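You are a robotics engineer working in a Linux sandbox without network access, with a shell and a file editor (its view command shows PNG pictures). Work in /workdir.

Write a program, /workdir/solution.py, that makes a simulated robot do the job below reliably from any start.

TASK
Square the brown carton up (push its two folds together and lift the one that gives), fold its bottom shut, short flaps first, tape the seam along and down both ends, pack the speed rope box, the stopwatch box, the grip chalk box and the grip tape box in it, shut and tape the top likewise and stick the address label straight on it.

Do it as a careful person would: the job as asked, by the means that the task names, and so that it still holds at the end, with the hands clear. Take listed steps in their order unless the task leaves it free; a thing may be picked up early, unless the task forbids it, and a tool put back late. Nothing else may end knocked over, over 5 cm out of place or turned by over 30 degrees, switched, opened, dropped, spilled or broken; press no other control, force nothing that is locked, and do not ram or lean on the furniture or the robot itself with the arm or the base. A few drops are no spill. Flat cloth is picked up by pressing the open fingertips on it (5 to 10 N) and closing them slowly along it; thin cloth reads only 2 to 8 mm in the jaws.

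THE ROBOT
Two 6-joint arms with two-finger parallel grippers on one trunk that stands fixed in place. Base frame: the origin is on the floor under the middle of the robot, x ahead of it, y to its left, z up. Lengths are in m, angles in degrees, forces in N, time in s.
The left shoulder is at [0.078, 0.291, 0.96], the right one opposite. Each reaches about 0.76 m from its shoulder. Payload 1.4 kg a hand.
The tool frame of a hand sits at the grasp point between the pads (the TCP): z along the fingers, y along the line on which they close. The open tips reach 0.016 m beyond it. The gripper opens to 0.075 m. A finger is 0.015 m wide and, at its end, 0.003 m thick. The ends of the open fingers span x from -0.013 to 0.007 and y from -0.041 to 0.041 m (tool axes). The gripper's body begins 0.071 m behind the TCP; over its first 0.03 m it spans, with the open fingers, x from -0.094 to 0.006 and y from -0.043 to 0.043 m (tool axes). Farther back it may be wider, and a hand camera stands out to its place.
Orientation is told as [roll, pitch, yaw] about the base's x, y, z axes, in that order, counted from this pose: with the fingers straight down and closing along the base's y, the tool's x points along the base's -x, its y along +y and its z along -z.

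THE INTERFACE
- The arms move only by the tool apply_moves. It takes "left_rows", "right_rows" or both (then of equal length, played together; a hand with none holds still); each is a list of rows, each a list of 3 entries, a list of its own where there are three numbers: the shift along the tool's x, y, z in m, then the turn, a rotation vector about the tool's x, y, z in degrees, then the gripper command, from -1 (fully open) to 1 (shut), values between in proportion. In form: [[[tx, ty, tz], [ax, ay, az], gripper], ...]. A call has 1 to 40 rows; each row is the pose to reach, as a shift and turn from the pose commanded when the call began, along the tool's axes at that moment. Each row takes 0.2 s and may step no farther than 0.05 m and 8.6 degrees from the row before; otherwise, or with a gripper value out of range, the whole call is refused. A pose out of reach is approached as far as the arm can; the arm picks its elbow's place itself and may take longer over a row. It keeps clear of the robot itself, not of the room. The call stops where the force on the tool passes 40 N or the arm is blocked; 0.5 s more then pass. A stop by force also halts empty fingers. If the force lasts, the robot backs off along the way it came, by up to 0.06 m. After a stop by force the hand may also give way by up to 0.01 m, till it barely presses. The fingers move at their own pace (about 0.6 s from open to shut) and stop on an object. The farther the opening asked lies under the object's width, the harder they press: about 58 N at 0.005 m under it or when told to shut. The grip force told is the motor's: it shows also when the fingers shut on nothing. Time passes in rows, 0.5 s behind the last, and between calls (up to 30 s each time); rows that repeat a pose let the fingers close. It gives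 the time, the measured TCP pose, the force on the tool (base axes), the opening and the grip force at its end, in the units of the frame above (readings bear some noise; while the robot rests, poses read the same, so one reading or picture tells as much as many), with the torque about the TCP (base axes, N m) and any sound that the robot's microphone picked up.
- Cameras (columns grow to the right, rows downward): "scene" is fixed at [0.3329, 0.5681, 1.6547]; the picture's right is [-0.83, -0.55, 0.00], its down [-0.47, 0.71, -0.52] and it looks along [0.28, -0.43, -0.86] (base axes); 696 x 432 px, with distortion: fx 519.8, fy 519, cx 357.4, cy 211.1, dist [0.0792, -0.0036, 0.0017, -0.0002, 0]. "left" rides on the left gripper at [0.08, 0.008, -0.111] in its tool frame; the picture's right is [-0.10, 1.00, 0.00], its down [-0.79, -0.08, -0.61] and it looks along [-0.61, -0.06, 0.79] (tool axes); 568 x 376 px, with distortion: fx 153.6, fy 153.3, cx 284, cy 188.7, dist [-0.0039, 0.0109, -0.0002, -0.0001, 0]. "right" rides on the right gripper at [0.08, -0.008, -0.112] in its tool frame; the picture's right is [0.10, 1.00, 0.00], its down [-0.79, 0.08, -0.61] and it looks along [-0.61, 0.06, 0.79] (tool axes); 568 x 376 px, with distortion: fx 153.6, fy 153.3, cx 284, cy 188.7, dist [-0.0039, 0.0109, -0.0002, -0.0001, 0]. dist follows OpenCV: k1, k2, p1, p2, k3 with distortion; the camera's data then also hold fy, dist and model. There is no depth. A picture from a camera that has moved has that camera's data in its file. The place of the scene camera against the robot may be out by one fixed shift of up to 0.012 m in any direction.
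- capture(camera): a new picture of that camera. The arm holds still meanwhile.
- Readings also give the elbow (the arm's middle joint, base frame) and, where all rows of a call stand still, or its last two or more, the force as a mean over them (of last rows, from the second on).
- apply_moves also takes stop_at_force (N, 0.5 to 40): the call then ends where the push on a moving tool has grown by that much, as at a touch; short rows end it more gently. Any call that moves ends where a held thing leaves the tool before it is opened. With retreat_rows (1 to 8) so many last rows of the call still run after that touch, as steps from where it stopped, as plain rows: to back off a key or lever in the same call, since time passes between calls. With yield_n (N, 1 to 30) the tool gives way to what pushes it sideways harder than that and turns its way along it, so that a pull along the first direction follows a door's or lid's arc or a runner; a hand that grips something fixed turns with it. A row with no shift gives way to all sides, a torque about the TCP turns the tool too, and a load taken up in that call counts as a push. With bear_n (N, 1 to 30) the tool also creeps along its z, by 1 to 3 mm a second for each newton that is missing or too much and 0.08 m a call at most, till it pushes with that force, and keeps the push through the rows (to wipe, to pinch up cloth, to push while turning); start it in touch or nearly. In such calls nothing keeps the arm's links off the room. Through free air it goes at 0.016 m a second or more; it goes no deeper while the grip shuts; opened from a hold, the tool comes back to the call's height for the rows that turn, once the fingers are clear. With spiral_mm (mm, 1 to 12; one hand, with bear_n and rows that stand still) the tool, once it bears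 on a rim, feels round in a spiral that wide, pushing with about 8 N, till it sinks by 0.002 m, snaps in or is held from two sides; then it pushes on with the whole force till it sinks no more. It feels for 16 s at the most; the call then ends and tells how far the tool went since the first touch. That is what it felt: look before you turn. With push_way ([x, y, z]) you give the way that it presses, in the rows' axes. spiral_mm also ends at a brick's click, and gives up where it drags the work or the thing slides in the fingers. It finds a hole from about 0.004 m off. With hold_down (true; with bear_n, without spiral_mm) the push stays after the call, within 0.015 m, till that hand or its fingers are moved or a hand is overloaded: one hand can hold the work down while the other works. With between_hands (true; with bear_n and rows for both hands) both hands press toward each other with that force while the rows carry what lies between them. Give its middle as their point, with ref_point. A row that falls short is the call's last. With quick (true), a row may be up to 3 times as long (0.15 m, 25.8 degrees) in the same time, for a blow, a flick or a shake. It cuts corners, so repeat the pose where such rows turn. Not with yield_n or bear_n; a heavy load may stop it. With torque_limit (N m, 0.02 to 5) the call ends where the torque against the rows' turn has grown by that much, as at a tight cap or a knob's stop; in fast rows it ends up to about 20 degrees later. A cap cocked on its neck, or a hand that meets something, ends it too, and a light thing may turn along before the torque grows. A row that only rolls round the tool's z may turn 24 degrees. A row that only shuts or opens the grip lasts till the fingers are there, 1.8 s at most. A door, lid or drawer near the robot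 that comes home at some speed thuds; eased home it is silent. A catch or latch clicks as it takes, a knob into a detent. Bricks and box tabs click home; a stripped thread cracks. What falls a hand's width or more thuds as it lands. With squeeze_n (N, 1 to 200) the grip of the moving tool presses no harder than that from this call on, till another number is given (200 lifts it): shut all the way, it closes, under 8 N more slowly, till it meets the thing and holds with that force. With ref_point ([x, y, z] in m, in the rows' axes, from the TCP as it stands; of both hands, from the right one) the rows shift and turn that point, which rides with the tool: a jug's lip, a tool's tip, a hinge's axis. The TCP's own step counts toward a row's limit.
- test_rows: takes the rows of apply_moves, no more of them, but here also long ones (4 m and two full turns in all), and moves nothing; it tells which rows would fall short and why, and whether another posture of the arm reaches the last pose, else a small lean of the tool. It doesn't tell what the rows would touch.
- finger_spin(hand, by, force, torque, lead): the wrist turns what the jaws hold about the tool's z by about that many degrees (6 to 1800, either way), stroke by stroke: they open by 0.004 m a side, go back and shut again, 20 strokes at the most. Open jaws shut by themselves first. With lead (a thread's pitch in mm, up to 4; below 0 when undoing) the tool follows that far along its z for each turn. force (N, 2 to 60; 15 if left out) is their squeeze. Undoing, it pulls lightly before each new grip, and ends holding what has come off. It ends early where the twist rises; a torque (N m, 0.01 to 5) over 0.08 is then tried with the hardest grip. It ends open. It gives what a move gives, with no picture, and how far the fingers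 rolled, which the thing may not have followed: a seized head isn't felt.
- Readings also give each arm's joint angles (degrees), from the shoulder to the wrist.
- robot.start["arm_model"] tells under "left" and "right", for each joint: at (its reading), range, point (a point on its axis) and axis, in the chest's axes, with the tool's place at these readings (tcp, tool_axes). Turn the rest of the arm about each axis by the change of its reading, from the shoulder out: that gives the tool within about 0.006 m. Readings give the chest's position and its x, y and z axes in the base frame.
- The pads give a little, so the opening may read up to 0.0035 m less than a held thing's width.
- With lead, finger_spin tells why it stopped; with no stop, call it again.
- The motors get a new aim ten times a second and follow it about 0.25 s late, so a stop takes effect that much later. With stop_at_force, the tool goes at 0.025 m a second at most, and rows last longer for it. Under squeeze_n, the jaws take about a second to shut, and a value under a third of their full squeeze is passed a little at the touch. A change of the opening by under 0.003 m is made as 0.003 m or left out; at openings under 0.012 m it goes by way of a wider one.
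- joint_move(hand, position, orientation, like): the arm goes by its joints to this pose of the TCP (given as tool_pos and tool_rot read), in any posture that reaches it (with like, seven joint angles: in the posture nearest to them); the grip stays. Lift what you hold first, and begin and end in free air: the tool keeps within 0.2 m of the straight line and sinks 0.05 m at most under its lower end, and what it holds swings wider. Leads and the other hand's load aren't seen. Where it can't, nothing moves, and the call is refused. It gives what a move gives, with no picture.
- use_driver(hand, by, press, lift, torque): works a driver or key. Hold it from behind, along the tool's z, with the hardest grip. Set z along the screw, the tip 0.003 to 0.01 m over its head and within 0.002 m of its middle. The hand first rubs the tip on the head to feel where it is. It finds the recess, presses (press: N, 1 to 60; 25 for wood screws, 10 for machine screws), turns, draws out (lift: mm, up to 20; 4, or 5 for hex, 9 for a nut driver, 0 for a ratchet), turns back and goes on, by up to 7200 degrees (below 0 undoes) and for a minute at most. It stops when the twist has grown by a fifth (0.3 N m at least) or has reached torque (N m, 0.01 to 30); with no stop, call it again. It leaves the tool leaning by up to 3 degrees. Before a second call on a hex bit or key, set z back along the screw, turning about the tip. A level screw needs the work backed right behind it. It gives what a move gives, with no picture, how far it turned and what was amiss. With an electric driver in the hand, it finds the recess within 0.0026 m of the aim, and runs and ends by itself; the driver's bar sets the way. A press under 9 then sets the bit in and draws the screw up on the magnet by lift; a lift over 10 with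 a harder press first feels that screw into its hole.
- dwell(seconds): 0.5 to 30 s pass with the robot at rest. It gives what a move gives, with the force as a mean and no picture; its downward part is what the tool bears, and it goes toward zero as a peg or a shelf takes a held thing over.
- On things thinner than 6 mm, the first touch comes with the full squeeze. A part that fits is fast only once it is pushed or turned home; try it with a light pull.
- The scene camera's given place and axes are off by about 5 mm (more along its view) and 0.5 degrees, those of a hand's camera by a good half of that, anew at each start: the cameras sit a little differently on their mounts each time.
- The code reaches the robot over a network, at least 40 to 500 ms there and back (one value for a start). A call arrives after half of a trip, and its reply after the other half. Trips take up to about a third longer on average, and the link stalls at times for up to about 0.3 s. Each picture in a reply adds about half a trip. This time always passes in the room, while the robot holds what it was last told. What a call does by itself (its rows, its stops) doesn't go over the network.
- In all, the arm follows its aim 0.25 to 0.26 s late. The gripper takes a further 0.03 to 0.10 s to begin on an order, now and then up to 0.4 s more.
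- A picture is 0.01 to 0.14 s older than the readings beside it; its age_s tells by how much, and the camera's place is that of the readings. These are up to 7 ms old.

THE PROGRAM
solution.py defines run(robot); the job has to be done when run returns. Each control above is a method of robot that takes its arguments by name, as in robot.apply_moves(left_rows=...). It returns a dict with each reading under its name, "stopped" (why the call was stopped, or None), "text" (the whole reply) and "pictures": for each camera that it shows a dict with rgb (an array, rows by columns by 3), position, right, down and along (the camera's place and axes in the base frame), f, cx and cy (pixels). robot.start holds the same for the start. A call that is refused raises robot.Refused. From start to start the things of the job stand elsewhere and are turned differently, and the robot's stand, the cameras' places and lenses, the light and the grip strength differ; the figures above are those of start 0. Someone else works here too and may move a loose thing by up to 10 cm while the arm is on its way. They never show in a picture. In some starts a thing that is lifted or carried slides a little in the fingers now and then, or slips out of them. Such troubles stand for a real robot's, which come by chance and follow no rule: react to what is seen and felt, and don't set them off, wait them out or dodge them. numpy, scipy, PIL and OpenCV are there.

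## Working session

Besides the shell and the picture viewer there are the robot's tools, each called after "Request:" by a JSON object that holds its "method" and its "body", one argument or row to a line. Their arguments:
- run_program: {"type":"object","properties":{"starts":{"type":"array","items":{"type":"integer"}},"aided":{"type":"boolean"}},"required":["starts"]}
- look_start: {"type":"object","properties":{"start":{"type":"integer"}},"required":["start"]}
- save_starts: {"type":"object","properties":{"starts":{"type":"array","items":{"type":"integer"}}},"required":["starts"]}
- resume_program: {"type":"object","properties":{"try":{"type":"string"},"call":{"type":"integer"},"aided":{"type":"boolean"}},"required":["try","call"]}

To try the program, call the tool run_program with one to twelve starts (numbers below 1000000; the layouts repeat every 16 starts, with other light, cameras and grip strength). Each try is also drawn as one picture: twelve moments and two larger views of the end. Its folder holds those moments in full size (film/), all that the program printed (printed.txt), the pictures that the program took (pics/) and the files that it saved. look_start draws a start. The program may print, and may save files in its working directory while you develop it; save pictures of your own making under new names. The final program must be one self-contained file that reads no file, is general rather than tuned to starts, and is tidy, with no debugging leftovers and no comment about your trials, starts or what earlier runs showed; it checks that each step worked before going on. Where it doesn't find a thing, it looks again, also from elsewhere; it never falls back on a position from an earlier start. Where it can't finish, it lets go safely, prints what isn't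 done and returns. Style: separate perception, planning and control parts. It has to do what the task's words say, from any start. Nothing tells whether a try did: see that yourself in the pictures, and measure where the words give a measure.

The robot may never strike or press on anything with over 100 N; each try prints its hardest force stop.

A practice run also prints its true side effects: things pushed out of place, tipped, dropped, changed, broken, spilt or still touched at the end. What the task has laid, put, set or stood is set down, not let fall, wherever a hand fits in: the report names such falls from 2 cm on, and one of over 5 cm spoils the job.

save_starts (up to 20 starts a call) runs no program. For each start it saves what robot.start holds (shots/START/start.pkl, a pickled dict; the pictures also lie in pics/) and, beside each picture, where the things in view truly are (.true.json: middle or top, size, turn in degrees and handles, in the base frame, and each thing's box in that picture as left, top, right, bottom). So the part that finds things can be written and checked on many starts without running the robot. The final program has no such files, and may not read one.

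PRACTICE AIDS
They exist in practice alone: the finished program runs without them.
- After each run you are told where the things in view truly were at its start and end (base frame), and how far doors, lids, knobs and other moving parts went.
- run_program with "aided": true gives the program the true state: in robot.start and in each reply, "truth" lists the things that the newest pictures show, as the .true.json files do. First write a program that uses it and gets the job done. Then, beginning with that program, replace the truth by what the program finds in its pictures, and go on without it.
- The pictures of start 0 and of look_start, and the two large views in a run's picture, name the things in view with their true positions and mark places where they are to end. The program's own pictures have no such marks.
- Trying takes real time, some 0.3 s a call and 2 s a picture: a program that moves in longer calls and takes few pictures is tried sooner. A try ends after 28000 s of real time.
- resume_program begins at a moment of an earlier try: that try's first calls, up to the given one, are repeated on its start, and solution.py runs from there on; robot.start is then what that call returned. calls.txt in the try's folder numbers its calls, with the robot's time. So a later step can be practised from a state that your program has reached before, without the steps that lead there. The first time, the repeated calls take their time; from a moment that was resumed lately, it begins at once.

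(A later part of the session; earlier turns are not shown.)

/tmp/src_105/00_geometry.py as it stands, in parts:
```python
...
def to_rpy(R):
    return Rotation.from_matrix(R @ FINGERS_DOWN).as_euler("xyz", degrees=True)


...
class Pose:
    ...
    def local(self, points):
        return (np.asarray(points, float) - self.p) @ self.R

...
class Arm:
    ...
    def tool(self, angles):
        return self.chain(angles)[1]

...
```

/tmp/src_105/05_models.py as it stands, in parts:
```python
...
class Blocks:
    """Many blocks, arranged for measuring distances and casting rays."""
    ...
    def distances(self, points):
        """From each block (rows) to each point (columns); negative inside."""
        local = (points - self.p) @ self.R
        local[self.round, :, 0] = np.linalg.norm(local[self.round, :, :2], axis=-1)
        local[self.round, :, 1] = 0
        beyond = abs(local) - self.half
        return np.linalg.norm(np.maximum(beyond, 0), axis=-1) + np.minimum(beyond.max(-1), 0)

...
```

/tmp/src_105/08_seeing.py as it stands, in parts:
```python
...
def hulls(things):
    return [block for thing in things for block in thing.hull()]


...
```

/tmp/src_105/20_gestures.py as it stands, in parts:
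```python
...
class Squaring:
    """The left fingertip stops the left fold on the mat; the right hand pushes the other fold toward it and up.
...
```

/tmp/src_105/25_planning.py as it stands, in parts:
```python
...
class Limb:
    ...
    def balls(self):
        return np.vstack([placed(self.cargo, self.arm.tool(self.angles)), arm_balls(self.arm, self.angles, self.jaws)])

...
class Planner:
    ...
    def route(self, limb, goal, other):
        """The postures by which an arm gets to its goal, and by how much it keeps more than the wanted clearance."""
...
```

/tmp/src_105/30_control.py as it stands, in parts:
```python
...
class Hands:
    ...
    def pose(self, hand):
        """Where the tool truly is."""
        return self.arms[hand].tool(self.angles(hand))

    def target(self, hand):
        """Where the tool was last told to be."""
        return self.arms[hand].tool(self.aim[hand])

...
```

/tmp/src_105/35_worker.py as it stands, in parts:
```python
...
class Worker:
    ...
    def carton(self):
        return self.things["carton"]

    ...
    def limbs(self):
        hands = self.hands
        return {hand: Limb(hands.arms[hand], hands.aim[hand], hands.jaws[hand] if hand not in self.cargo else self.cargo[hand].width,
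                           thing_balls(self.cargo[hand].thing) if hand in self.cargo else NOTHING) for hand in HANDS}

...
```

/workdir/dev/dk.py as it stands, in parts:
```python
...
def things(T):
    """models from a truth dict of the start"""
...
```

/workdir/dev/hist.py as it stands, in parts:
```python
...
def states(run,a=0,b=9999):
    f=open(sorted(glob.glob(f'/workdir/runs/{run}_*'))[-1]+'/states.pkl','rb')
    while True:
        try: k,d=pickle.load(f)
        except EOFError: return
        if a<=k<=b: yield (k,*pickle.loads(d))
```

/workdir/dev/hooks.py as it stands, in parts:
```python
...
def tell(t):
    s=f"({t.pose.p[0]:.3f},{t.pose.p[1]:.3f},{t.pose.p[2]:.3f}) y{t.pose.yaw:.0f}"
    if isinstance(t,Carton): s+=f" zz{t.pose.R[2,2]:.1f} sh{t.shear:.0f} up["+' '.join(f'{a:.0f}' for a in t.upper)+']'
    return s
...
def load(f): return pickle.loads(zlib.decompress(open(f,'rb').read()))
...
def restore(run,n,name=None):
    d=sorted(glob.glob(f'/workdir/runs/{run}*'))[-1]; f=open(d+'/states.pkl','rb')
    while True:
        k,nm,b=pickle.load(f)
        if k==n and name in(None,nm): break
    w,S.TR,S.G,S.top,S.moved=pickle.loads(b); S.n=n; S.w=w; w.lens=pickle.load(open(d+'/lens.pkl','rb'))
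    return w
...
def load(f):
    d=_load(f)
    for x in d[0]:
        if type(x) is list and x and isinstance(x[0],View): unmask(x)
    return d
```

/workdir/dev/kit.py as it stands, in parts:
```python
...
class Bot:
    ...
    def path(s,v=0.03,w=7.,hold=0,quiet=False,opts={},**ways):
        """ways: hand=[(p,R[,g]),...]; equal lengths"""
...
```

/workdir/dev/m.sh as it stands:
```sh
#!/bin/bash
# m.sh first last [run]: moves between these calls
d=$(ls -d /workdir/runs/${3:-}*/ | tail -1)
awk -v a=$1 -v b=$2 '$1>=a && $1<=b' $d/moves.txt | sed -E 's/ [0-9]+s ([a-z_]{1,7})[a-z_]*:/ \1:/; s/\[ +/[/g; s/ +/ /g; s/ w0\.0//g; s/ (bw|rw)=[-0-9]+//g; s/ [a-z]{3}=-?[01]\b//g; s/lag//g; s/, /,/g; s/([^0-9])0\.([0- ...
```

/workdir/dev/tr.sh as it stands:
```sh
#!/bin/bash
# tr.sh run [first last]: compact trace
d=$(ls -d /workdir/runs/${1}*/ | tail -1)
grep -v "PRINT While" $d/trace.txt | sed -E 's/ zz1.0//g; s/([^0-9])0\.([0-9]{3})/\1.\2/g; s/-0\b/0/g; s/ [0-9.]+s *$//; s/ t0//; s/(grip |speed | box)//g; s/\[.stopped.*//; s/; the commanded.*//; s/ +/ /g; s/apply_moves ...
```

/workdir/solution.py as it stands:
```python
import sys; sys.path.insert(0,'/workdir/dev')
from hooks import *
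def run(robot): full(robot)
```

```bash
cd /workdir/dev; cat > an_bo.py <<'E'
from hooks import *
for d in sorted(glob.glob('/workdir/runs/10[1-9]_*')+glob.glob('/workdir/runs/1[1-9]?_*')):
    if not os.path.exists(d+'/states.pkl'): continue
    f=open(d+'/states.pkl','rb'); L=[]
    while True:
        try: k,nm,b=pickle.load(f)
        except EOFError: break
        if nm in('break_open','overbend_folds','stand_on_its_head','recover','fold_bottom'): L.append((k,nm,b))
        if nm=='fold_bottom': break
    out=[]
    for (k,nm,b),(k2,nm2,_) in zip(L,L[1:]):
        if nm=='break_open':
            try: w=pickle.loads(b)[0]
            except Exception as e: out.append(str(e)[:20]); continue
            s=Squaring(w.carton); m=w.things['mat'].pose
            r=m.local(s.floor.at(0.25,0,0)); l=m.local(s.floor.at(-0.1,0,0))
            out.append(f"[R{(r[1]+.21)*1e3:.0f},{(r[0]+.15)*1e3:.0f} L{(.21-l[1])*1e3:.0f},{(l[0]+.15)*1e3:.0f} y{w.carton.pose.yaw:.0f} n{k2-k} {nm2[:4]}]")
    print(d[-11:],*out)
E
export OMP_NUM_THREADS=1 OPENBLAS_NUM_THREADS=1; python an_bo.py
```

```text
/101_start0 [R32,65 L45,135 y-102 n22 over]
/101_start1 [R39,133 L37,199 y-102 n23 over]
102_start10 [R27,114 L44,89 y-85 n23 over]
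/102_start2 [R36,88 L47,183 y-105 n21 over]
/102_start4 [R-25,97 L95,115 y-93 n12 reco] [R-40,117 L112,78 y-83 n12 reco] [R-35,114 L107,80 y-84 n13 reco] [R-20,116 L92,80 y-84 n20 reco] [R-12,110 L83,81 y-85 n30 reco] [R4,109 L67,79 y-85 n23 over]
/102_start5 [R3,88 L103,243 y-117 n23 over]
/102_start6 [R63,243 L18,158 y-76 n20 over]
/102_start7 [R21,232 L54,170 y-81 n22 over]
/102_start8
/102_start9 [R-6,89 L103,225 y-112 n22 over]
103_start11 [R70,150 L24,22 y-69 n23 over]
103_start12 [R89,92 L3,214 y-111 n23 reco]
103_start13 [R42,154 L37,234 y-105 n23 over]
103_start14 [R47,42 L24,77 y-97 n24 over]
103_start15 [R54,153 L16,160 y-92 n23 over]
/103_start4 [R73,59 L-3,63 y-91 n12 reco] [R94,56 L-24,63 y-91 n23 over]
/103_start8 [R52,216 L25,149 y-77 n29 over]
/103_start9 [R71,180 L-1,184 y-90 n28 over]
104_start16
104_start17
104_start18
104_start19
104_start21
104_start22
104_start23
104_start26
105_start16 [R32,61 L47,137 y-104 n23 over]
105_start17 [R20,186 L51,154 y-86 n22 over]
105_start18 [R39,84 L44,177 y-105 n14 reco] [R69,89 L16,188 y-106 n22 over]
105_start19 [R13,86 L66,161 y-102 n23 over]
105_start21 [R8,125 L77,229 y-108 n14 reco] [R16,125 L71,235 y-109 n14 reco] [R13,124 L75,235 y-109 n11 reco] [R16,125 L73,237 y-109 n14 reco] [R16,125 L73,238 y-109 n14 reco] [R16,125 L73,239 y-110 n11 reco] [R18,126 L71,239 y-109 n11 reco] [R19,125 L70,237 y-109 n20 over]
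105_start22 [R60,238 L35,110 y-69 n23 over]
105_start23 [R23,208 L53,145 y-81 n23 over]
105_start26 [R-20,22 L115,154 y-111 n22 over]
```

```bash
cd /workdir/dev; for r in 105_start18 103_start12 103_start4; do n=$(grep -m1 " break_open" ../runs/$r/trace.txt | awk '{print $1}'); echo == $r $n; ./m.sh $((n+5)) $((n+24)) $r | cut -c1-125; ./tr.sh $r $n $((n+30)) | grep -E "FAILED|!!|~"; done
```

```text
== 105_start18 84
89 take_by:215 l [1 -1 2] F[0 -1 0] r [2 1 1] F[0 1 -1] w7.9 | [.438,-.052,.724] y-106 t0 lw=2
90 take_by:216 l [-2 0 1] F[0 0 0] r [1 -1 2] F[0 -1 1] w7.9 | [.438,-.052,.724] y-106 t0 lw=2
91 take_by:216 l [5 -2 5] F[0 0 1] r [2 -1 1] F[0 0 0] w7.9 | [.438,-.052,.724] y-106 t0 lw=2
92 take_by:216 l [4 -2 3] F[0 0 0] | [.438,-.052,.724] y-106 t0 lw=2
93 take_by:217 l [4 0 0] F[0 0 -8] r [3 -1 0] F[0 0 -3] w7.9 | [.438,-.052,.724] y-106 t0 lw=2
94 take_by:219 r [0 4 -1] F[0 2 -2] w7.9 | [.438,-.05,.724] y-105 t0 lw=2
95 lead_fo:225 l [4 0 -1] F[0 -2 -8] r [0 4 0] F[1 4 -5] w7.9 | [.438,-.05,.724] y-105 t0 lw=2
96 lead_fo:225 l [2 -2 -2] F[-2 -8 -9] r [1 -2 0] F[2 8 -4] w7.9 | [.44,-.041,.724] y-106 t0 lw=2
99 square_:313 l [0 0 0] F[0 0 0] | [.44,-.041,.724] y-106 t0 lw=2
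100 square_:313 l [3 -1 4] F[0 0 0] | [.44,-.041,.724] y-106 t0 lw=2
101 square_:313 r [0 0 0] F[0 0 0] w7.9 | [.44,-.041,.724] y-106 t0 lw=2
102 square_:313 r [-1 -4 -4] F[0 0 -1] w19.8 | [.446,-.024,.724] y-106 t0 lw=2
103 square_:313 r [3 -1 2] F[0 0 0] w19.8 | [.446,-.024,.724] y-106 t0 lw=2
106 take_by:212 l [1 0 -2] F[0 0 0] | [.446,-.024,.724] y-106 t0 lw=2
107 take_by:212 r [0 0 -1] F[0 0 0] w7.9 | [.446,-.024,.724] y-106 t0 lw=2
 ~84 carton 2v (.415,-.124,.729) y-105 zz0.0 sh3 up[3 0 1 3] sup0.79 ERR -2,0,1 y0.1 t1 sh0 up[3 0 1 3]
 ~88 carton 2v (.416,-.124,.729) y-106 zz0.0 sh3 up[2 0 0 2] sup0.66 ERR -1,0,0 y0.1 t1 sh0 up[2 0 0 2]
 !! 96 apply_moves stopped in row 4 (right hand): the force on the tool passed its limit at 40 N (the readings are from after the stop)
 98 FAILED in break_open: stopped in row 4 (right hand): the force on the tool passed its limit at 40 N (the readings are from after the stop)
 ~105 carton 2v (.423,-.095,.728) y-106 zz0.0 sh3 up[1 -1 -1 1] sup0.68 ERR -1,1,0 y0.0 t1 sh-1 up[1 -1 -1 1]
 ~109 carton 2v (.422,-.094,.728) y-106 zz0.0 sh3 up[1 -1 -2 2] sup0.64 ERR -2,2,0 y0.0 t1 sh-1 up[1 -1 -2 2]
== 103_start12 62
67 take_by:207 l [-1 0 7] F[1 -1 -2] r [1 3 0] F[1 2 -2] w7.9 | [.463,-.107,.724] y-110 t0 lw=2
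68 take_by:208 l [1 -1 7] F[-1 2 2] r [0 0 1] F[0 0 1] w7.9 | [.463,-.107,.724] y-110 t0 lw=2
69 take_by:208 l [-3 2 0] F[-1 0 0] | [.463,-.107,.724] y-110 t0 lw=2
70 take_by:208 l [2 1 0] F[1 0 0] | [.463,-.107,.724] y-110 t0 lw=2
71 take_by:209 l [2 0 4] F[-1 1 -8] r [4 -2 3] F[0 -1 -2] w7.8 | [.463,-.107,.724] y-110 t0 lw=2
72 take_by:211 r [1 5 2] F[1 2 -3] w7.9 | [.463,-.107,.724] y-110 t0 lw=2
73 lead_fo:217 l [1 0 3] F[-1 -2 -9] r [2 5 3] F[1 4 -5] w7.9 | [.463,-.107,.724] y-110 t0 lw=2
74 lead_fo:217 l [2 0 3] F[-3 -7 -8] r [3 -8 2] F[2 5 -2] w7.6 | [.466,-.096,.724] y-111 t0 lw=2
75 lead_fo:217 l [1 2 3] F[-2 -8 -9] r [3 -5 2] F[3 7 -3] w7.6 | [.466,-.096,.724] y-111 t0 lw=2
76 lead_fo:217 l [2 1 3] F[-2 -7 -9] r [2 -4 3] F[3 7 1] w7.3 | [.466,-.095,.729] y-111 t3 lw=2
77 lead_fo:217 l [5 1 4] F[-4 -11 -8] r [3 -5 3] F[5 12 1] w7.0 | [.466,-.095,.724] y-111 t0 lw=10
78 lead_fo:217 l [2 0 4] F[-3 -7 -10] r [2 -5 1] F[2 5 0] w7.6 | [.465,-.095,.724] y-111 t0 lw=38
79 lead_fo:217 l [2 0 4] F[-2 -3 -9] r [-2 -4 1] F[0 1 -1] w7.9 | [.467,-.097,.724] y-110 t0 lw=78
80 leave_t:223 r [2 0 2] F[0 0 0] w7.9 | [.466,-.096,.724] y-110 t0 lw=26
81 leave_t:224 r [2 -1 1] F[0 0 1] w45.0 | [.466,-.096,.724] y-110 t0 lw=26
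82 break_o:251 l [10 -1 26] F[0 0 -1] | [.467,-.096,.724] y-110 t0 lw=26
83 break_o:252 l [2 -3 -4] F[-2 2 2] | [.467,-.096,.724] y-110 t0 lw=26
86 square_:305 l [4 -3 6] F[0 0 1] | [.467,-.096,.724] y-110 t0 lw=26
 ~62 carton 2v (.434,-.186,.728) y-112 zz0.0 sh3 up[0 0 0 0] sup0.56 ERR 0,0,0 y0.7 t1 sh0 up[0 0 0 0]
 ~66 carton 2v (.436,-.188,.729) y-112 zz0.0 sh4 up[0 0 0 0] sup0.48 ERR 3,-2,1 y0.4 t1 sh0 up[0 0 0 0]
 !! 83 apply_moves stopped in row 12 (left hand): the arm was blocked
 85 FAILED in break_open: stopped in row 12 (left hand): the arm was blocked
== 103_start4 80
85 take_by:207 l [-4 -2 1] F[-1 -1 -1] r [1 2 1] F[0 1 0] w8.2 | [.446,-.058,.724] y-91 t0 lw=2
86 take_by:208 l [0 1 0] F[0 0 0] r [0 0 1] F[0 0 1] w8.2 | [.446,-.058,.724] y-91 t0 lw=2
87 take_by:209 l [2 1 1] F[0 0 -8] r [-1 0 2] F[0 0 -2] w7.8 | [.446,-.058,.724] y-91 t0 lw=2
88 take_by:211 r [-3 7 1] F[0 2 -2] w8.2 | [.446,-.058,.724] y-91 t0 lw=2
89 lead_fo:217 l [2 0 2] F[0 -2 -8] r [-2 6 2] F[0 3 -5] w7.8 | [.446,-.058,.724] y-91 t0 lw=2
90 lead_fo:217 l [2 -1 1] F[0 -8 -8] r [2 -1 2] F[0 8 -3] w7.8 | [.446,-.046,.724] y-92 t0 lw=2
93 square_:305 l [0 -1 0] F[0 0 0] | [.446,-.046,.724] y-92 t0 lw=2
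94 square_:305 l [3 -2 5] F[0 -1 0] | [.446,-.046,.724] y-91 t0 lw=2
95 square_:305 r [0 -1 0] F[0 0 0] w8.2 | [.446,-.046,.724] y-91 t0 lw=2
96 square_:305 r [0 -5 -4] F[0 -1 -1] w19.9 | [.446,-.038,.724] y-91 t0 lw=2
97 square_:305 r [4 0 3] F[0 0 0] w19.9 | [.446,-.038,.724] y-91 t0 lw=2
100 take_by:204 l [0 -1 -3] F[0 -1 -1] | [.446,-.038,.724] y-91 t0 lw=2
101 take_by:204 r [3 -1 -2] F[1 0 1] w8.2 | [.446,-.038,.724] y-91 t0 lw=2
104 take_by:207 l [3 -1 3] F[0 0 0] r [0 0 3] F[0 0 1] w8.2 | [.446,-.038,.724] y-91 t0 lw=2
 ~80 carton 2v (.454,-.131,.729) y-91 zz0.0 sh4 up[0 0 0 0] sup0.64 ERR -1,0,0 y0.0 sh0 up[nan 0 0 0]
 ~84 carton 2v (.455,-.133,.729) y-91 zz0.0 sh3 up[0 0 0 0] sup0.49 ERR -1,-2,0 y0.2 t1 sh0 up[0 0 0 0]
 !! 90 apply_moves stopped in row 4 (right hand): the force on the tool passed its limit at 40 N (the readings are from after the stop)
 92 FAILED in break_open: stopped in row 4 (right hand): the force on the tool passed its limit at 40 N (the readings are from after the stop)
 ~99 carton 2v (.453,-.112,.728) y-91 zz0.0 sh3 up[0 0 0 0] sup0.56 ERR -1,-1,0 y0.3 t1 sh-1 up[0 0 0 0]
 ~103 carton 2v (.452,-.112,.729) y-91 zz0.0 sh4 up[0 0 0 0] sup0.53 ERR -2,-1,0 y0.3 t1 sh1 up[0 0 0 0]
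```

```bash
cd /workdir/dev; sed -n 645,800p src/40_skills.py; sed -n '/^class Packing/,/^class\|^def /p' src/20_gestures.py
```

```text
# The job: turning the carton over and packing it
# =====================================================================================

def turned_over(carton):
    """The carton that rests on its shut end, seen from its other end."""
    return Carton(carton.pose @ Pose(FREE, ry(180)), 180 - carton.shear, lower=(90,) * 4)


def tumbling_needs(carton):
    shapes, moments = [], []
    while carton.pose.R[2, 2] > -0.7:
        tumble = Tumble(carton, carton)
        shapes += [tumble.turned(0), tumble.turned(45)]
        moments += [tumble.hold(angle) for angle in (0, 90)]
        carton = tumble.turned(90)
    upright = turned_over(carton)
    return shapes + [upright.folded({1: -110, 3: -110})], moments + [flaps_pushed(spreading_pushes(upright), angle) for angle in (0, -124)]


def tumbling_place(worker):
    carton = worker.carton
    x, y, _ = vec(max(0.45, mat_front(worker) + 0.075), -0.07, 0) - carton.pose.at(Tumble.CENTRE)
    return carton.varied(x, y, -carton.heading)


def tumble_once(worker):
    hands, carton = worker.hands, worker.carton
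    tumble = Tumble(carton, worker.planner.station("carton", tumbling_place(worker), tumbling_needs))
    take_by_the_sides(worker, functools.partial(tumble.hold, 0, 0))
    hands.load.update(left=(0.45, TIP), right=(0.45, TIP))
    hands.together(*[tumble.hold(angle, 0.012) for angle in (0, 10, 20, 30, 40, 50, 60, 70, 80, 85)], speed=0.06, rest=2)
    worker.things["carton"] = tumble.turned(90)
    leave_the_sides(worker, functools.partial(tumble.hold, 90, 0))
    worker.look("carton", tumble.turned(90), tumble.turned(0), carton)


def spread_long_flaps(worker):
    hands, pushes = worker.hands, spreading_pushes(worker.carton)
    start = max(worker.carton.upper[1::2])
    worker.go(**flaps_pushed(pushes, start, gap=0.002, beyond=0.067))
    hands.together(flaps_pushed(pushes, start, gap=0.009, beyond=0.027), flaps_pushed(pushes, start, gap=0.009), speed=0.05)
    swing(hands, pushes, start, -124)
    hands.together(flaps_pushed(pushes, -100, 0.1), flaps_pushed(pushes, -75), flaps_pushed(pushes, -60),
                   flaps_pushed(pushes, -60, gap=0.03, beyond=0.017), speed=0.05)
    look_at_flaps(worker, {1: -62, 3: -62})


def turn_over(worker):
    bring(worker, tumbling_place(worker), tumbling_needs, slide_by_the_sides, content=1)
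    worker.until(lambda: worker.carton.pose.R[2, 2] < -0.9, lambda: tumble_once(worker), "turn the carton over", 5)
    worker.things["carton"] = turned_over(worker.carton)
    worker.until(lambda: max(worker.carton.upper[1::2]) < -45, lambda: spread_long_flaps(worker), "spread the long flaps")


def taking_needs(box):
    way = Way(box.pose @ Packing.grasp(box), WIDE)
    return [box], [{"right": way}]


def handing_needs(box):
    shapes, moments = taking_needs(box)
    return shapes, moments + [{"left": Way(box.pose @ box_grasp(box, 0, 0.02, -15), WIDE)}]


def facing_ahead(box):
    return box.put(*box.pose.p[:2], wrap(box.pose.yaw, 180))


def hand_over(worker, name):
    """Brings a box to where the right hand can take it as it is to be packed."""
    def spot():
        wish = box_at(worker, name, max(0.38, mat_front(worker) + 0.05), worker.carton.pose.p[1] + 0.235, 0)
        return worker.planner.station(name, wish, handing_needs, (0, 15, 30, -15))

    shift_box(worker, name, spot, lambda box: worker.planner.merit(name, facing_ahead(box), taking_needs) > 0.25, 8)


def take_box(worker, name):
    hand_over(worker, name)
    if name not in worker.packed:
        box = worker.things[name] = facing_ahead(worker.things[name])
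        worker.pick("right", name, Way(Packing.grasp(box), WIDE), box.size[1], 25)
        worker.hands.shift("right", 0.03 * Z)


def put_in(worker):
    hands, cargo = worker.hands, worker.cargo["right"]
    worker.go(right=Packing(worker.carton, worker.packed).descent(cargo.thing, cargo.grasp)[0])
    views = [worker.picture("right"), worker.view("left", worker.carton.corners(), [])]
    packing = Packing(worker.look("carton", hands=["left"], views=views), worker.packed)
    *above, floor = packing.descent(cargo.thing, worker.check_cargo("right", views))
    worker.park("left")
    hands.move("right", *above, speed=0.08, rest=2)
    hands.settle("right")
    hands.lower("right", floor)
    worker.release("right", None)
    on_others = hands.pose("right").p[2] > floor.pose.p[2] + 0.015
    worker.stow(cargo.thing.but(pose=packing.place(cargo.thing, 0.035 * on_others)))
    hands.set_jaws("right", cargo.thing.size[1] + 0.008)
    hands.move("right", Way(hands.target("right")) + 0.025 * Z, *packing.way_out())
    worker.look_inside()


def shove_rope(worker):
    hands, packing = worker.hands, Packing(worker.carton, worker.packed)
    ways = packing.shove()
    worker.pinch("left", packing_pinch, 0.05 * Z)
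    worker.go(right=ways[0])
    hands.move("right", *ways[1:3], speed=0.06, rest=2)
    hands.move("right", *ways[3:5], speed=0.03, rest=2)
    hands.move("right", ways[5], *packing.way_out(0.012))
    worker.unpinch("left", 0.04 * Z + 0.04 * worker.carton.pose.R[:, 1])
    worker.look_inside()


def part_boxes(worker):
    """Opens the jaws between two boxes, to make room for the last."""
    hands, packing = worker.hands, Packing(worker.carton, worker.packed)
    above, between = packing.parting()
    worker.go(right=packing.way_out()[-1])
    worker.park("left")
    hands.move("right", Way(jaws=SHUT), packing.way_out()[0], above, speed=0.08, rest=3)
    hands.settle("right")
    if packing.gap()[1] > 0.01 and hands.lower("right", between):
        hands.set_jaws("right", *np.arange(0.015, 0.076, 0.006))
        hands.move("right", Way(jaws=0.05))
    hands.move("right", *packing.way_out())
    worker.look_inside()


def packing_needs(carton):
    packing, moments = Packing(carton), [{"right": Way(towing_pinch(carton), SHUT)}]
    for name in Packing.ORDER[:3]:
        box = Box(name, carton.pose)
        moments += [{"right": packing.descent(box, Packing.grasp(box))[k]} for k in (1, -1)]
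    return [carton], moments + [{"right": way, "left": Way(packing_pinch(carton), SHUT)} for way in packing.shove()[2:5:2]]


def pack(worker):
    def packing():
        return Packing(worker.carton, worker.packed)

    wish = worker.carton.put(max(0.42, mat_front(worker) + 0.06), max(mat_right(worker) + 0.11, -0.26), 0)
    bring(worker, wish, packing_needs, functools.partial(tow, hand="right", pose_on=towing_pinch, weight=Carton.WEIGHT), (0, 8, -8, 16), 1)
    for name in Packing.ORDER:
        with contextlib.suppress(Failed):  # without room on the floor, a box comes to rest on the others
            if name == Packing.CHALK:
                worker.until(lambda: packing().room_beside_rope() > 0.094, lambda: shove_rope(worker), "shove the rope to the wall")
            if name == Packing.WATCH:
                worker.until(lambda: packing().gap()[1] > 0.072, lambda: part_boxes(worker), "part the boxes", 2)
        worker.until(lambda: name in worker.packed, lambda: put_in(worker) if worker.cargo else take_box(worker, name), f"pack the {name}", 8)


# =====================================================================================
# The job: the label
# =====================================================================================
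class Packing:
    """The rope lies along the carton's left wall; the other boxes stand crosswise beside it, the lowest one last and in the middle.

    What is packed is given by name, in the carton's frame."""

    ORDER = ROPE, CHALK, TAPE, WATCH = "speed rope box", "grip chalk box", "grip tape box", "stopwatch box"
    PLACES = dict(zip(ORDER, ((-0.012, 0.008, 0), (0.037, -0.023, -90), (-0.037, -0.031, -90), (0, -0.033, -90))))
    FLOOR, TIPS = Carton.FLOOR, -0.011

    def __init__(self, carton, packed=None):
        self.frame, self.packed = carton.pose, packed or {}
        self.level = max([0.036] + [box.corners()[:, 2].max() - self.FLOOR for box in self.packed.values()])

    @classmethod
    def grasp(cls, box):
        """Off the box's middle, so that the hand passes between the spread flaps."""
        return box_grasp(box, -0.045, 0.014, 8) if box.name == cls.ROPE else box_grasp(box, cls.PLACES[box.name][1] - cls.TIPS, 0.012, -9)

    def room_beside_rope(self):
        return self.packed[self.ROPE].corners()[:, 1].min() + (Carton.WIDTH - Carton.BOARD) / 2

    def gap(self):
        """The middle and the width of the room between the two outer boxes."""
        if self.TAPE not in self.packed:
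            return 0.0, 0.0
        near, far = self.packed[self.TAPE].corners()[:, 0].max(), self.packed[self.CHALK].corners()[:, 0].min()
        return np.clip((near + far) / 2, -0.02, 0.02), far - near

    def place(self, box, height=0.0, share=1.0, aside=0.0):
        x, y, yaw = self.PLACES[box.name]
        x += self.gap()[0] * (box.name == self.WATCH)
        return self.frame @ Pose((share * x, y + aside, self.FLOOR + box.size[2] / 2 + height), rz(yaw))

    def descent(self, box, grasp):
        """Waypoints from above the flaps to the floor; the last but one is just above the other boxes."""
        aside = 0.017 * (box.name != self.ROPE)
        stages = ((0.18, 0.5, aside), (0.1, 0.7, aside), (self.level + 0.014, 1, aside), (self.level + 0.01, 1, 0), (0.005, 1, 0))
        return [Way(self.place(box, *stage) @ grasp, SHUT, loose=True) for stage in stages]

    def crosswise(self, y, z, lean=-9.0, jaws=None, x=0.0):
        return Way(self.frame @ at_tip(vec(x, y, self.FLOOR + z), from_rpy(0, lean, -90)), jaws, loose=True)

    def way_out(self, x=0.0):
        """The last waypoint gives the camera a view of all that is inside."""
        return [self.crosswise(self.TIPS, height, x=x) for height in (self.level + 0.03, 0.19)]

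    def shove(self):
        """The open fingers' backs push the rope to the wall."""
        rows = ((-0.015, 0.19, -9), (-0.02, 0.08, -9), (-0.03, 0.029, -13), (0, 0.028, -6), (0.036, 0.027, 2), (0, 0.03, -4))
        return [self.crosswise(*row, WIDE, 0.012) for row in rows]

    def parting(self):
        """The shut fingertips above the gap between the outer boxes, and in it."""
        return [self.crosswise(-0.022, height, -12, SHUT, self.gap()[0]) for height in (self.level + 0.014, 0.023)]


def packing_pinch(carton):
```

```bash
cd /workdir/dev; n=$(grep -m1 " pack$" ../runs/105_start26/trace.txt | awk '{print $1}'); ./tr.sh 105_start26 $n 620 | cut -c1-140
```

```text
 ~333 carton 2v (.443,-.085,.772) y-1 sh90 up[-1 -64 1 -63] sup0.66 ERR -1,0,0 y0.1 sh0 up[-1 -1 0 0]
333 840s pack
 333 840s tow (.420,-.211,.772) y0 sh90 up[-1 -64 1 -63]
 ~346 carton 2v (.417,-.208,.772) y1 sh90 up[-1 -64 0 -64] sup0.59 ERR -1,1,0 y0.8 sh-1 up[-1 -1 -1 0]
 346 880s take_box rope
 346 880s hand_over rope
 346 880s shift_box rope 8
 346 880s ferry rope (.394,.027,.740) y0
 ~348 rope 1v (.391,.164,.738) y2 sup0.65 ERR 0,2,0 y0.1
 ~359 rope 1v (.394,.026,.740) y0 sup0.63 ERR 0,0,0 y0.8
 ~362 rope 1v (.394,.027,.740) y0 sup0.70 ERR 0,0,0 y0.4
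 366 929s put_in
 ~370 carton 2v (.417,-.206,.772) y1 sh90 up[1 -63 1 -60] sup0.59 ERR -2,3,0 y0.6 sh0 up[1 -1 0 3]
 ~370 cargo rope moved [-4. 0. 0.] [0. 0. 0.] sup0.33 ERR(tool) [-1. 2. 1.] tilt 2 mine 1
 ~383 carton 2v (.419,-.207,.772) y0 sh90 up[-1 -64 -1 -60] sup0.56 ERR 0,1,0 y0.3 sh0 up[-1 -1 -1 3]
 ~383 judge_inside 
 rope (-.014,.008,-.025) y-1 ERR 0,-2,0 y0.2 (-.014,.011,-.025) y0
 383 974s shove_rope
 ~398 carton 2v (.419,-.206,.772) y1 sh90 up[-1 -64 -2 -61] sup0.51 ERR 0,3,0 y0.0 sh0 up[-1 -1 -1 3]
 ~398 judge_inside 
 rope (-.015,.045,-.025) y0 ERR 1,-6,0 y0.8 (-.016,.051,-.025) y0
 398 1023s take_box chalk
 398 1023s hand_over chalk
 398 1023s shift_box chalk 8
 398 1023s ferry chalk (.394,.029,.740) y0
 ~400 chalk 1v (.571,.153,.738) y4 sup0.67 ERR 0,2,0 y0.3
 ~411 chalk 1v (.395,.029,.740) y1 sup0.51 ERR 1,1,0 y1.0
 ~414 chalk 1v (.396,.029,.740) y1 sup0.59 ERR 2,1,0 y0.3
 418 1073s put_in
 ~422 carton 2v (.419,-.208,.772) y0 sh90 up[-1 -64 -2 -60] sup0.58 ERR 0,0,0 y0.2 sh0 up[-1 -1 -2 3]
 ~422 cargo chalk moved [-5. 0. -2.] [0. 0. 0.] sup0.56 ERR(tool) [0. 2. 2.] tilt 1 mine 0
 ~437 carton 2v (.419,-.207,.772) y0 sh90 up[-1 -64 -2 -60] sup0.53 ERR 0,2,0 y0.3 sh0 up[-1 -1 -2 3]
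 ~437 judge_inside 
 rope (-.016,.045,-.025) y1 ERR 0,-6,0 y1.5 (-.016,.051,-.025) y0
 chalk (.036,-.025,-.025) y-90 ERR 0,-2,0 y0.5 (.036,-.023,-.025) y-90
 437 1118s take_box tape
 437 1118s hand_over tape
 437 1118s shift_box tape 8
 437 1118s ferry tape (.394,.028,.739) y0
 ~440 tape 1v (.696,-.052,.737) y68 sup0.66 ERR 4,-1,0 y0.4
 ~452 tape 1v (.464,.071,.739) y69 sup0.63 ERR 1,-2,0 y0.3
 452 1156s ferry tape (.394,.028,.739) y0
 ~455 tape 1v (.462,.069,.739) y69 sup0.51 ERR -1,-4,0 y0.2
 ~466 tape 1v (.397,.029,.739) y0 sup0.62 ERR 1,0,0 y0.4
 ~469 tape 1v (.398,.028,.739) y-1 sup0.71 ERR 2,0,0 y0.2
 473 1210s put_in
 ~477 carton 2v NOT FOUND 0.6s true (.389,-.277,.772) y40 sh90 up[0 -49 0 -57]
 ~479 carton 1v NOT FOUND 0.4s true (.389,-.277,.772) y40 sh90 up[0 -49 0 -57]
 ~481 carton 1v NOT FOUND 0.5s true (.389,-.277,.772) y40 sh90 up[0 -49 0 -57]
 ~486 carton 4v NOT FOUND 1.1s true (.389,-.277,.772) y40 sh90 up[0 -49 0 -57]
 486 FAILED in put_in: the carton is nowhere to be seen
 486 1233s recover
 ~496 carton 3v (.390,-.273,.772) y40 sh90 up[3 -49 -16 -54] sup0.35 ERR 1,4,0 y0.5 sh0 up[3 0 -16 3]
 496 1252s put_in
 ~500 carton 2v (.390,-.274,.772) y40 sh90 up[0 -50 -16 -54] sup0.40 ERR 2,3,0 y0.3 sh0 up[0 -1 -16 2]
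 ~500 cargo tape moved [-4. 0. 0.] [ 0. -1. 0.] sup0.62 ERR(tool) [0. 1. 0.] tilt 0 mine 0
 ~511 carton 2v (.390,-.276,.772) y40 sh90 up[0 -50 -13 -54] sup0.44 ERR 1,1,0 y0.3 sh0 up[0 -1 -13 3]
 ~511 judge_inside 
 rope (-.023,.013,-.025) y26 ERR -1,-2,0 y0.1 (-.021,.015,-.025) y26
 chalk (.036,-.040,-.025) y-91 ERR -3,-1,0 y0.6 (.039,-.039,-.025) y-91
 tape (-.031,-.031,.009) y-91 ERR -2,-2,-1 y0.0 TILT 1 (-.030,-.030,.010) y-91
 511 1289s part_boxes
 ~529 carton 2v (.386,-.276,.772) y38 sh91 up[0 -50 -5 -56] sup0.49 ERR 1,2,0 y0.1 sh0 up[0 -1 -4 3]
 ~529 judge_inside 
 rope (-.024,.015,-.025) y26 ERR -2,-1,0 y0.3 (-.022,.017,-.025) y26
 chalk (.071,-.042,-.025) y-90 ERR -4,-2,0 y-1.0 (.075,-.040,-.025) y-89
 tape (-.072,-.028,.009) y-83 ERR -3,-1,-1 y0.1 (-.070,-.026,.010) y-83
 529 1335s take_box stopwatch
 529 1335s hand_over stopwatch
 529 1335s shift_box stopwatch 8
 529 1335s ferry stopwatch (.394,-.041,.736) y0
 ~531 stopwatch 1v (.612,.294,.734) y176 sup0.70 ERR 0,1,0 y0.5
 ~543 stopwatch 1v (.399,-.043,.736) y-180 sup0.69 ERR 2,0,0 y0.2
 ~546 stopwatch 1v (.398,-.043,.736) y0 sup0.73 ERR 1,0,0 y0.3
 550 1388s put_in
 ~554 carton 2v (.385,-.276,.772) y38 sh90 up[-1 -50 -2 -56] sup0.50 ERR 0,1,0 y0.2 sh0 up[-1 -1 -2 3]
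 ~554 cargo stopwatch moved [-2. 0. -1.] [ 0. 0. 0.] sup0.48 ERR(tool) [-1. 1. 1.] tilt 0 mine 0
 ~568 carton 2v (.385,-.276,.772) y38 sh91 up[-1 -50 -2 -56] sup0.49 ERR 0,2,0 y0.2 sh0 up[-1 -1 -2 2]
 ~568 judge_inside 
 rope (-.023,.015,-.025) y26 ERR -1,-2,0 y0.8 (-.022,.016,-.025) y27
 chalk (.072,-.042,-.025) y-91 ERR -3,-2,0 y-1.3 (.075,-.040,-.025) y-89
 tape (-.071,-.028,.009) y-83 ERR -2,-2,-1 y0.1 (-.069,-.027,.010) y-83
 stopwatch (.002,-.035,.006) y-87 ERR 1,-7,13 y3.9 TILT 33 (.002,-.028,-.007) y-90
568 1430s fold_top
 568 1430s tow (.502,-.065,.772) y-38 sh91 up[-1 -50 -2 -56]
 568 FAILED in tow: the right hand cannot reach [.305, -.338, .931]
 568 1430s recover
 ~578 carton 2v (.383,-.277,.772) y38 sh90 up[0 -50 -1 -56] sup0.50 ERR -2,1,0 y0.1 sh0 up[0 -1 -1 3]
 578 1450s tow (.502,-.065,.772) y-38 sh91 up[-1 -50 -2 -56]
 578 FAILED in tow: the right hand cannot reach [.303, -.338, .931]
 578 1450s recover
 ~589 carton 2v (.382,-.277,.772) y38 sh90 up[-1 -50 -1 -57] sup0.50 ERR -2,1,0 y0.2 sh0 up[-1 -1 -1 2]
 589 1474s tow (.502,-.065,.772) y-38 sh91 up[-1 -50 -2 -56]
 589 FAILED in tow: the right hand cannot reach [.303, -.339, .931]
 589 1474s recover
 ~600 carton 2v (.383,-.276,.772) y38 sh90 up[0 -50 -1 -56] sup0.53 ERR -2,2,0 y0.1 sh0 up[0 -1 -1 3]
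 600 1497s tow (.502,-.065,.772) y-38 sh91 up[-1 -50 -2 -56]
 600 FAILED in tow: the right hand cannot reach [.303, -.337, .931]
 600 1497s recover
 ~611 carton 2v (.384,-.275,.772) y38 sh90 up[0 -50 -1 -57] sup0.52 ERR -1,2,0 y0.1 sh0 up[0 -1 -1 1]
 611 1521s tow (.502,-.065,.772) y-38 sh91 up[-1 -50 -2 -56]
 611 FAILED in tow: the right hand cannot reach [.304, -.337, .931]
 611 1521s recover
```

```bash
cd /workdir/dev; ./m.sh 466 490 105_start26; ls ../runs/105_start26/pics | wc -l; cat dr.py | head -30; python - <<'E'
import json,glob
from hooks import *
w=restore('105_start26',473,'put_in')
for n,t in w.things.items():
    if t: print(n,tell(t))
print(w.hands.aim)
E
```

```text
467 take_bo:726 l [3 -3 1] F[1 0 0] w68.5 | [.424,-.344,.772] y-142 t90 btf=-49 ftf=-57
468 take_bo:726 r [1 -5 2] F[0 0 -1] w75.0 | [.424,-.344,.772] y-142 t90 btf=-49 lw=90
470 take_bo:726 r [4 -3 0] F[0 0 0] w75.0 | [.424,-.344,.772] y-142 t90 btf=-49 lw=90
471 take_bo:726 r [4 -2 0] F[0 0 1] w75.0 | [.424,-.344,.772] y-142 t90 btf=-49 lw=90
472 take_bo:726 r [4 -2 2] F[0 0 1] w44.3 | [.424,-.344,.772] y-142 t90 btf=-49 lw=90
473 take_bo:727 r [3 -2 -2] F[0 0 0] w44.3 | [.424,-.344,.772] y-142 t90 btf=-49 lw=90
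474 put_in:732 r [-1 1 -1] F[0 0 -1] w44.3 | [.424,-.344,.772] y-142 t90 btf=-49 ftf=-57 lw=90
476 put_in:733 l [1 2 6] F[-1 2 2] w68.5 | [.424,-.344,.772] y-142 t90 btf=-49 ftf=-57 lw=90
478 put_in:734 l [1 2 7] F[-1 2 2] w68.5 | [.424,-.344,.772] y-142 t90 btf=-49 ftf=-57 lw=90
480 put_in:734 l [1 2 7] F[-1 2 2] w68.5 | [.424,-.344,.772] y-142 t90 btf=-49 ftf=-57 lw=90
482 put_in:734 l [5 -2 3] F[0 0 1] w68.5 | [.424,-.344,.772] y-142 t90 btf=-49 ftf=-57 lw=90
485 put_in:734 l [6 -2 2] F[1 -1 0] w68.5 | [.424,-.344,.772] y-142 t90 btf=-49 ftf=-57 lw=90
487 pack:795 l [6 -2 2] F[1 -1 0] w68.5 | [.424,-.344,.772] y-142 t90 btf=-49 ftf=-57 lw=90
488 pack:795 l [7 -2 2] F[1 -1 0] w74.5 | [.424,-.344,.772] y-142 t90 btf=-49 ftf=-57 lw=90
489 pack:795 l [3 0 1] F[1 0 0] w74.5 | [.424,-.344,.772] y-142 t90 btf=-49 ftf=-57 lw=90
490 pack:795 r [1 2 -1] F[0 0 -1] w44.3 | [.424,-.344,.772] y-142 t90 btf=-49 ftf=-57 lw=90
276
"""dr.py run:n ...: true thing (green) in the views; with -f the found one (yellow); -r raw"""
from pb import *
ims=[]
for a in [a for a in sys.argv[1:] if a[0]!='-']:
    r,k,n=a.split(':'); name,guesses,views,known,x,T,G,top=case(dict(run=f'{r}_start{k}',n=int(n)))
    f=hooks._identify(None,name,guesses,views,known,*x); t=complete(true_thing(name,f or guesses[0],T,G,top),guesses[0])
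    print(a,name,f and (tell(f),round(f.support,2),compare(f,t)),t and tell(t))
    for v in views[-2:]:
        im=cv2.resize(v.rgb,None,fx=3,fy=3,interpolation=cv2.INTER_CUBIC)
        if '-f' in sys.argv and f: draw(v,f.blocks(),im)
        elif '-r' not in sys.argv: draw(v,t.blocks(),im,col=(0,255,0))
        ims.append(cut(v,im,(t or f or guesses[0]).corners(),size=400))
tile(ims,'/workdir/v/a.png',min(len(ims),4))
carton (0.419,-0.207,0.772) y0 zz1.0 sh90 up[-1 -64 -2 -60]
mat (0.494,-0.111,0.721) y1
tape gun (0.461,-0.426,0.749) y59
label feeder (0.790,-0.316,0.756) y-26
stopwatch box (0.613,0.293,0.734) y176
placard (0.774,-0.015,0.720) y12
{'left': array([-15.,  10.,  85.,  65.,  90.,   0.]), 'right': array([44.541, 51.873, 73.645, 48.783, 95.312, 44.938])}
```

```bash
cd /workdir/dev; ./m.sh 437 467 105_start26 | cut -c1-150; grep -n "!!" ../runs/105_start26/trace.txt | cut -c1-200
```

```text
438 ferry:158 l [-3 -1 -1] F[0 0 -1] w73.9 | [.407,-.294,.772] y179 t90 btf=-63 ftf=-63 lw=90
439 ferry:158 r [-6 -7 -11] F[1 0 -3] w71.0 | [.407,-.294,.772] y179 t90 btf=-63 lw=90
441 ferry:158 r [-7 -2 -9] F[1 1 -3] w71.0 | [.407,-.294,.772] y179 t90 btf=-63 lw=90
442 ferry:158 r [1 1 -2] F[-1 0 1] w71.0 | [.407,-.294,.772] y179 t90 btf=-63 lw=90
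443 ferry:158 r [-5 -2 -4] F[-1 0 0] w71.0 | [.407,-.294,.772] y179 t90 btf=-63 lw=90
444 ferry:158 r [-7 -2 -3] F[0 0 -1] w48.3 | [.407,-.294,.772] y179 t90 btf=-63 lw=90
445 ferry:159 r [0 0 -2] F[0 0 0] w48.3 | [.407,-.294,.772] y179 t90 btf=-63 lw=90
446 ferry:159 r [-1 -5 -2] F[-1 -1 1] w48.3 | [.407,-.294,.772] y179 t90 btf=-63 lw=90
447 ferry:159 r [-2 -6 -4] F[0 -1 0] w48.3 | [.407,-.294,.772] y179 t90 btf=-63 lw=90
448 ferry:159 r [-2 -5 -5] F[0 0 -1] w48.3 | [.407,-.294,.772] y179 t90 btf=-63 lw=90
449 ferry:159 r [-1 -5 -4] F[1 0 -2] w48.3 | [.407,-.294,.772] y179 t90 btf=-63 lw=90
450 ferry:159 r [1 -4 -1] F[0 0 -1] w71.4 | [.407,-.294,.772] y179 t90 btf=-63 lw=90
451 ferry:159 r [0 2 4] F[0 0 1] w71.4 | [.407,-.294,.772] y180 t90 btf=-47 lw=90
453 ferry:158 r [3 1 -1] F[0 0 0] w71.4 | [.424,-.344,.772] y-142 t90 btf=-49 ftf=-57
454 ferry:158 l [0 4 6] F[0 1 1] w67.0 | [.424,-.344,.772] y-142 t90 btf=-49 ftf=-57 lw=90
456 ferry:158 l [1 3 1] F[0 1 1] w67.0 | btf=-49 ftf=-57 lw=90
457 ferry:158 l [5 1 3] F[0 1 1] w67.0 | btf=-49 ftf=-57 lw=90
458 ferry:158 l [4 1 4] F[0 1 1] w44.5 | btf=-49 ftf=-57 lw=90
459 ferry:159 l [2 1 1] F[0 0 0] w44.5 | btf=-49 ftf=-57 lw=90
460 ferry:159 l [2 2 -1] F[0 0 -3] w44.5 | btf=-49 ftf=-57 lw=90
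461 ferry:159 l [1 2 0] F[0 0 -1] w44.5 | btf=-49 ftf=-57 lw=90
462 ferry:159 l [1 2 0] F[0 0 -1] w44.5 | btf=-49 ftf=-57 lw=90
463 ferry:159 l [1 3 -1] F[0 0 -2] w44.5 | btf=-49 ftf=-57 lw=90
464 ferry:159 l [2 2 2] F[0 1 1] w68.5 | btf=-49 ftf=-57 lw=90
465 ferry:159 l [3 -3 4] F[0 0 0] w68.5 | btf=-49 ftf=-57 lw=90
467 take_bo:726 l [3 -3 1] F[1 0 0] w68.5 | [.424,-.344,.772] y-142 t90 btf=-49 ftf=-57
59:   !! 261 apply_moves None ['heard: rip']
60:   !! 262 apply_moves None ['heard: rip']
61:   !! 263 apply_moves None ['heard: rip, rip, rip']
62:   !! 266 apply_moves None ['heard: rip, rip, rip, rip']
63:   !! 267 apply_moves None ['heard: rip']
64:   !! 268 apply_moves None ['heard: rip']
65:   !! 271 apply_moves None ['heard: snap']
```

```bash
cd /workdir/dev; python - <<'E'
from hooks import *
w=restore('105_start26',452,'ferry')
H=w.hands; P=w.planner
for n,t in w.things.items():
    if t: print(n,tell(t))
print(np.round(H.aim['right']),np.round(H.target('right').p,3),np.round(to_rpy(H.target('right').R)))
L=w.limbs(); r=L['right']
ob=Blocks(hulls([w.carton]))
b=r.balls(); d=ob.distances(b[:,:3])-b[:,3]
print(np.round(d*1e3)); i=d.argmin(); print(i,len(b),np.round(b[i],3))
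path,slack=P.route(r,PARK,L['left']); print(np.round(path),slack)
q0=r.angles
for q1 in path:
    for q in np.linspace(q0,q1,12):
        b=r.at(q).balls(); d=ob.distances(b[:,:3])-b[:,3]; i=d.argmin()
        print(np.round(r.arm.tool(q).p,3),round(d[i]*1e3),i,np.round(b[i],3))
    q0=q1
E
sed -n '/^FINGER_BALLS/,/^def thing_balls/p' src/05_models.py
```

```text
carton (0.419,-0.207,0.772) y0 zz1.0 sh90 up[-1 -64 -2 -60]
mat (0.494,-0.111,0.721) y1
tape gun (0.461,-0.426,0.749) y59
label feeder (0.790,-0.316,0.756) y-26
grip tape box (0.464,0.071,0.739) y69
stopwatch box (0.613,0.293,0.734) y176
placard (0.774,-0.015,0.720) y12
[ 44.  39. 104. -11.  85. -30.] [0.453 0.061 0.821] [-27. -42.  87.]
[[225. 221. 218. 214. 229. 215. 245. 183. 176. 170. 160. 179. 156. 195. 220. 231. 244. 261. 186. 199. 215. 233. 156. 171. 188. 208. 112. 125. 196. 239. 157. 201. 220. 242. 276. 314. 355. 397. 440.
  420. 412. 410. 412. 419.]
 [205. 198. 189. 176. 195. 168. 205. 179. 171. 163. 151. 171. 145. 185. 207. 210. 214. 219. 171. 175. 180. 185. 138. 142. 148. 154.  36.  39. 157. 195.  97. 150. 158. 170. 190. 218. 252. 290. 331.
  297. 278. 267. 265. 271.]
 [233. 223. 211. 193. 211. 181. 217. 248. 239. 228. 214. 230. 204. 237. 247. 238. 232. 230. 215. 205. 199. 196. 188. 176. 169. 165.  76.  68. 174. 206. 121. 161. 165. 174. 194. 222. 255. 293. 332.
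  295. 270. 251. 238. 233.]
 [357. 350. 341. 328. 346. 319. 354. 331. 323. 314. 300. 318. 290. 327. 343. 349. 356. 363. 309. 316. 324. 331. 279. 286. 294. 302. 183. 188. 291. 318. 238. 273. 269. 268. 269. 278. 295. 317. 346.
  304. 275. 252. 238. 233.]
 [229. 225. 221. 216. 230. 216. 241. 186. 179. 170. 156. 171. 145. 176. 192. 209. 226. 247. 163. 182. 202. 224. 138. 159. 181. 205. 110. 125. 172. 204. 147. 168. 181. 200. 230. 266. 305. 347. 389.
  375. 374. 379. 388. 403.]
 [147. 138. 125. 110. 126.  99. 133. 115. 105.  94.  79.  98.  71. 112. 134. 137. 141. 146.  98. 102. 106. 112.  65.  69.  74.  82. -27. -21.  84. 127.  24.  83.  97. 116. 146. 183. 224. 268. 314.
  289. 277. 269. 267. 274.]
 [237. 227. 214. 196. 212. 182. 212. 251. 242. 229. 212. 225. 197. 223. 223. 217. 214. 214. 197. 189. 186. 186. 174. 166. 162. 161.  74.  67. 148. 165. 109. 121. 113. 113. 125. 150. 183. 221. 262.
  228. 209. 197. 195. 201.]
 [358. 351. 342. 329. 346. 320. 354. 332. 324. 315. 300. 319. 290. 327. 343. 350. 356. 364. 310. 317. 324. 332. 279. 287. 294. 303. 184. 189. 292. 318. 239. 273. 269. 268. 269. 278. 295. 316. 339.
  297. 268. 245. 231. 227.]
 [223. 220. 219. 215. 236. 217. 257. 208. 205. 205. 201. 223. 203. 244. 272. 272. 275. 281. 236. 237. 240. 247. 203. 203. 207. 214. 116. 120. 229. 278. 174. 235. 254. 276. 308. 344. 383. 424. 466.
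  435. 417. 402. 393. 388.]
 [220. 216. 214. 208. 230. 207. 249. 206. 204. 204. 200. 222. 203. 244. 272. 272. 272. 273. 236. 236. 236. 237. 203. 202. 202. 203. 110. 107. 225. 271. 168. 228. 241. 258. 282. 311. 345. 381. 420.
  380. 351. 328. 311. 301.]
 [225. 220. 216. 209. 231. 208. 249. 229. 225. 222. 215. 236. 214. 255. 277. 273. 272. 273. 242. 237. 236. 237. 209. 204. 202. 203. 108. 106. 224. 270. 166. 226. 239. 255. 278. 307. 340. 377. 415.
  375. 346. 321. 301. 287.]
 [293. 289. 285. 277. 298. 273. 314. 276. 272. 270. 262. 284. 261. 302. 327. 329. 331. 334. 291. 293. 295. 299. 257. 259. 262. 265. 156. 157. 277. 318. 217. 272. 280. 290. 306. 328. 355. 387. 421.
  380. 352. 327. 307. 293.]]
FINGER_BALLS = np.array([(0, 0.001, 0.012, 0.005), (-0.004, 0.003, 0.0, 0.009), (-0.01, 0.005, -0.018, 0.013),
                         (-0.008, 0.009, -0.04, 0.014), (-0.03, 0.009, -0.04, 0.014), (-0.01, 0.013, -0.062, 0.015),
                         (-0.052, 0.013, -0.062, 0.015)])
BODY_BALLS = np.array([(x, y, -0.087, 0.018) for x in (-0.08, -0.044, -0.01) for y in (-0.043, -0.014, 0.014, 0.043)]
                      + [(0.085, y, -0.122, 0.026) for y in (-0.008, 0.008)]
                      + [(-0.044, 0, -0.125, 0.034), (-0.08, 0, -0.165, 0.032), (0.035, 0, -0.125, 0.015)])


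def placed(balls, pose):
    """Balls are rows of x, y, z and radius."""
    return np.column_stack([pose.at(balls[:, :3]), balls[:, 3]])


def arm_balls(arm, angles, opening):
    """Balls that cover the fingers, the hand, the forearm and (the last five) the upper arm."""
    (shoulder, elbow, wrist, cuff), tool = arm.chain(angles)
    finger, steps = FINGER_BALLS + (0, opening / 2, 0, 0), np.linspace(0, 1, 6)[:, None]
    links = np.vstack([cuff, (cuff + wrist) / 2, wrist + steps * (elbow - wrist), elbow + steps[1:] * (shoulder - elbow)])
    return np.vstack([placed(np.vstack([finger, finger * (1, -1, 1, 1), BODY_BALLS]), tool),
                      np.column_stack([links, [0.042] * 8 + [0.05] * 5])])


def thing_balls(thing):Traceback (most recent call last):
  File "<stdin>", line 10, in <module>
IndexError: index 246 is out of bounds for axis 0 with size 44
```

```bash
cd /workdir/dev; python dr.py 105:26:452 -r; ls ../runs/105_start26/film
```

```text
105:26:452 grip tape box ('(0.464,0.071,0.739) y69', np.float64(0.63), 'ERR 1,-2,0 y-0.3 t0') (0.462,0.073,0.739) y69
00_0s.png
01_42s.png
02_113s.png
03_167s.png
04_241s.png
05_340s.png
06_529s.png
07_737s.png
08_964s.png
09_1129s.png
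10_1323s.png
11_1544s.png
```

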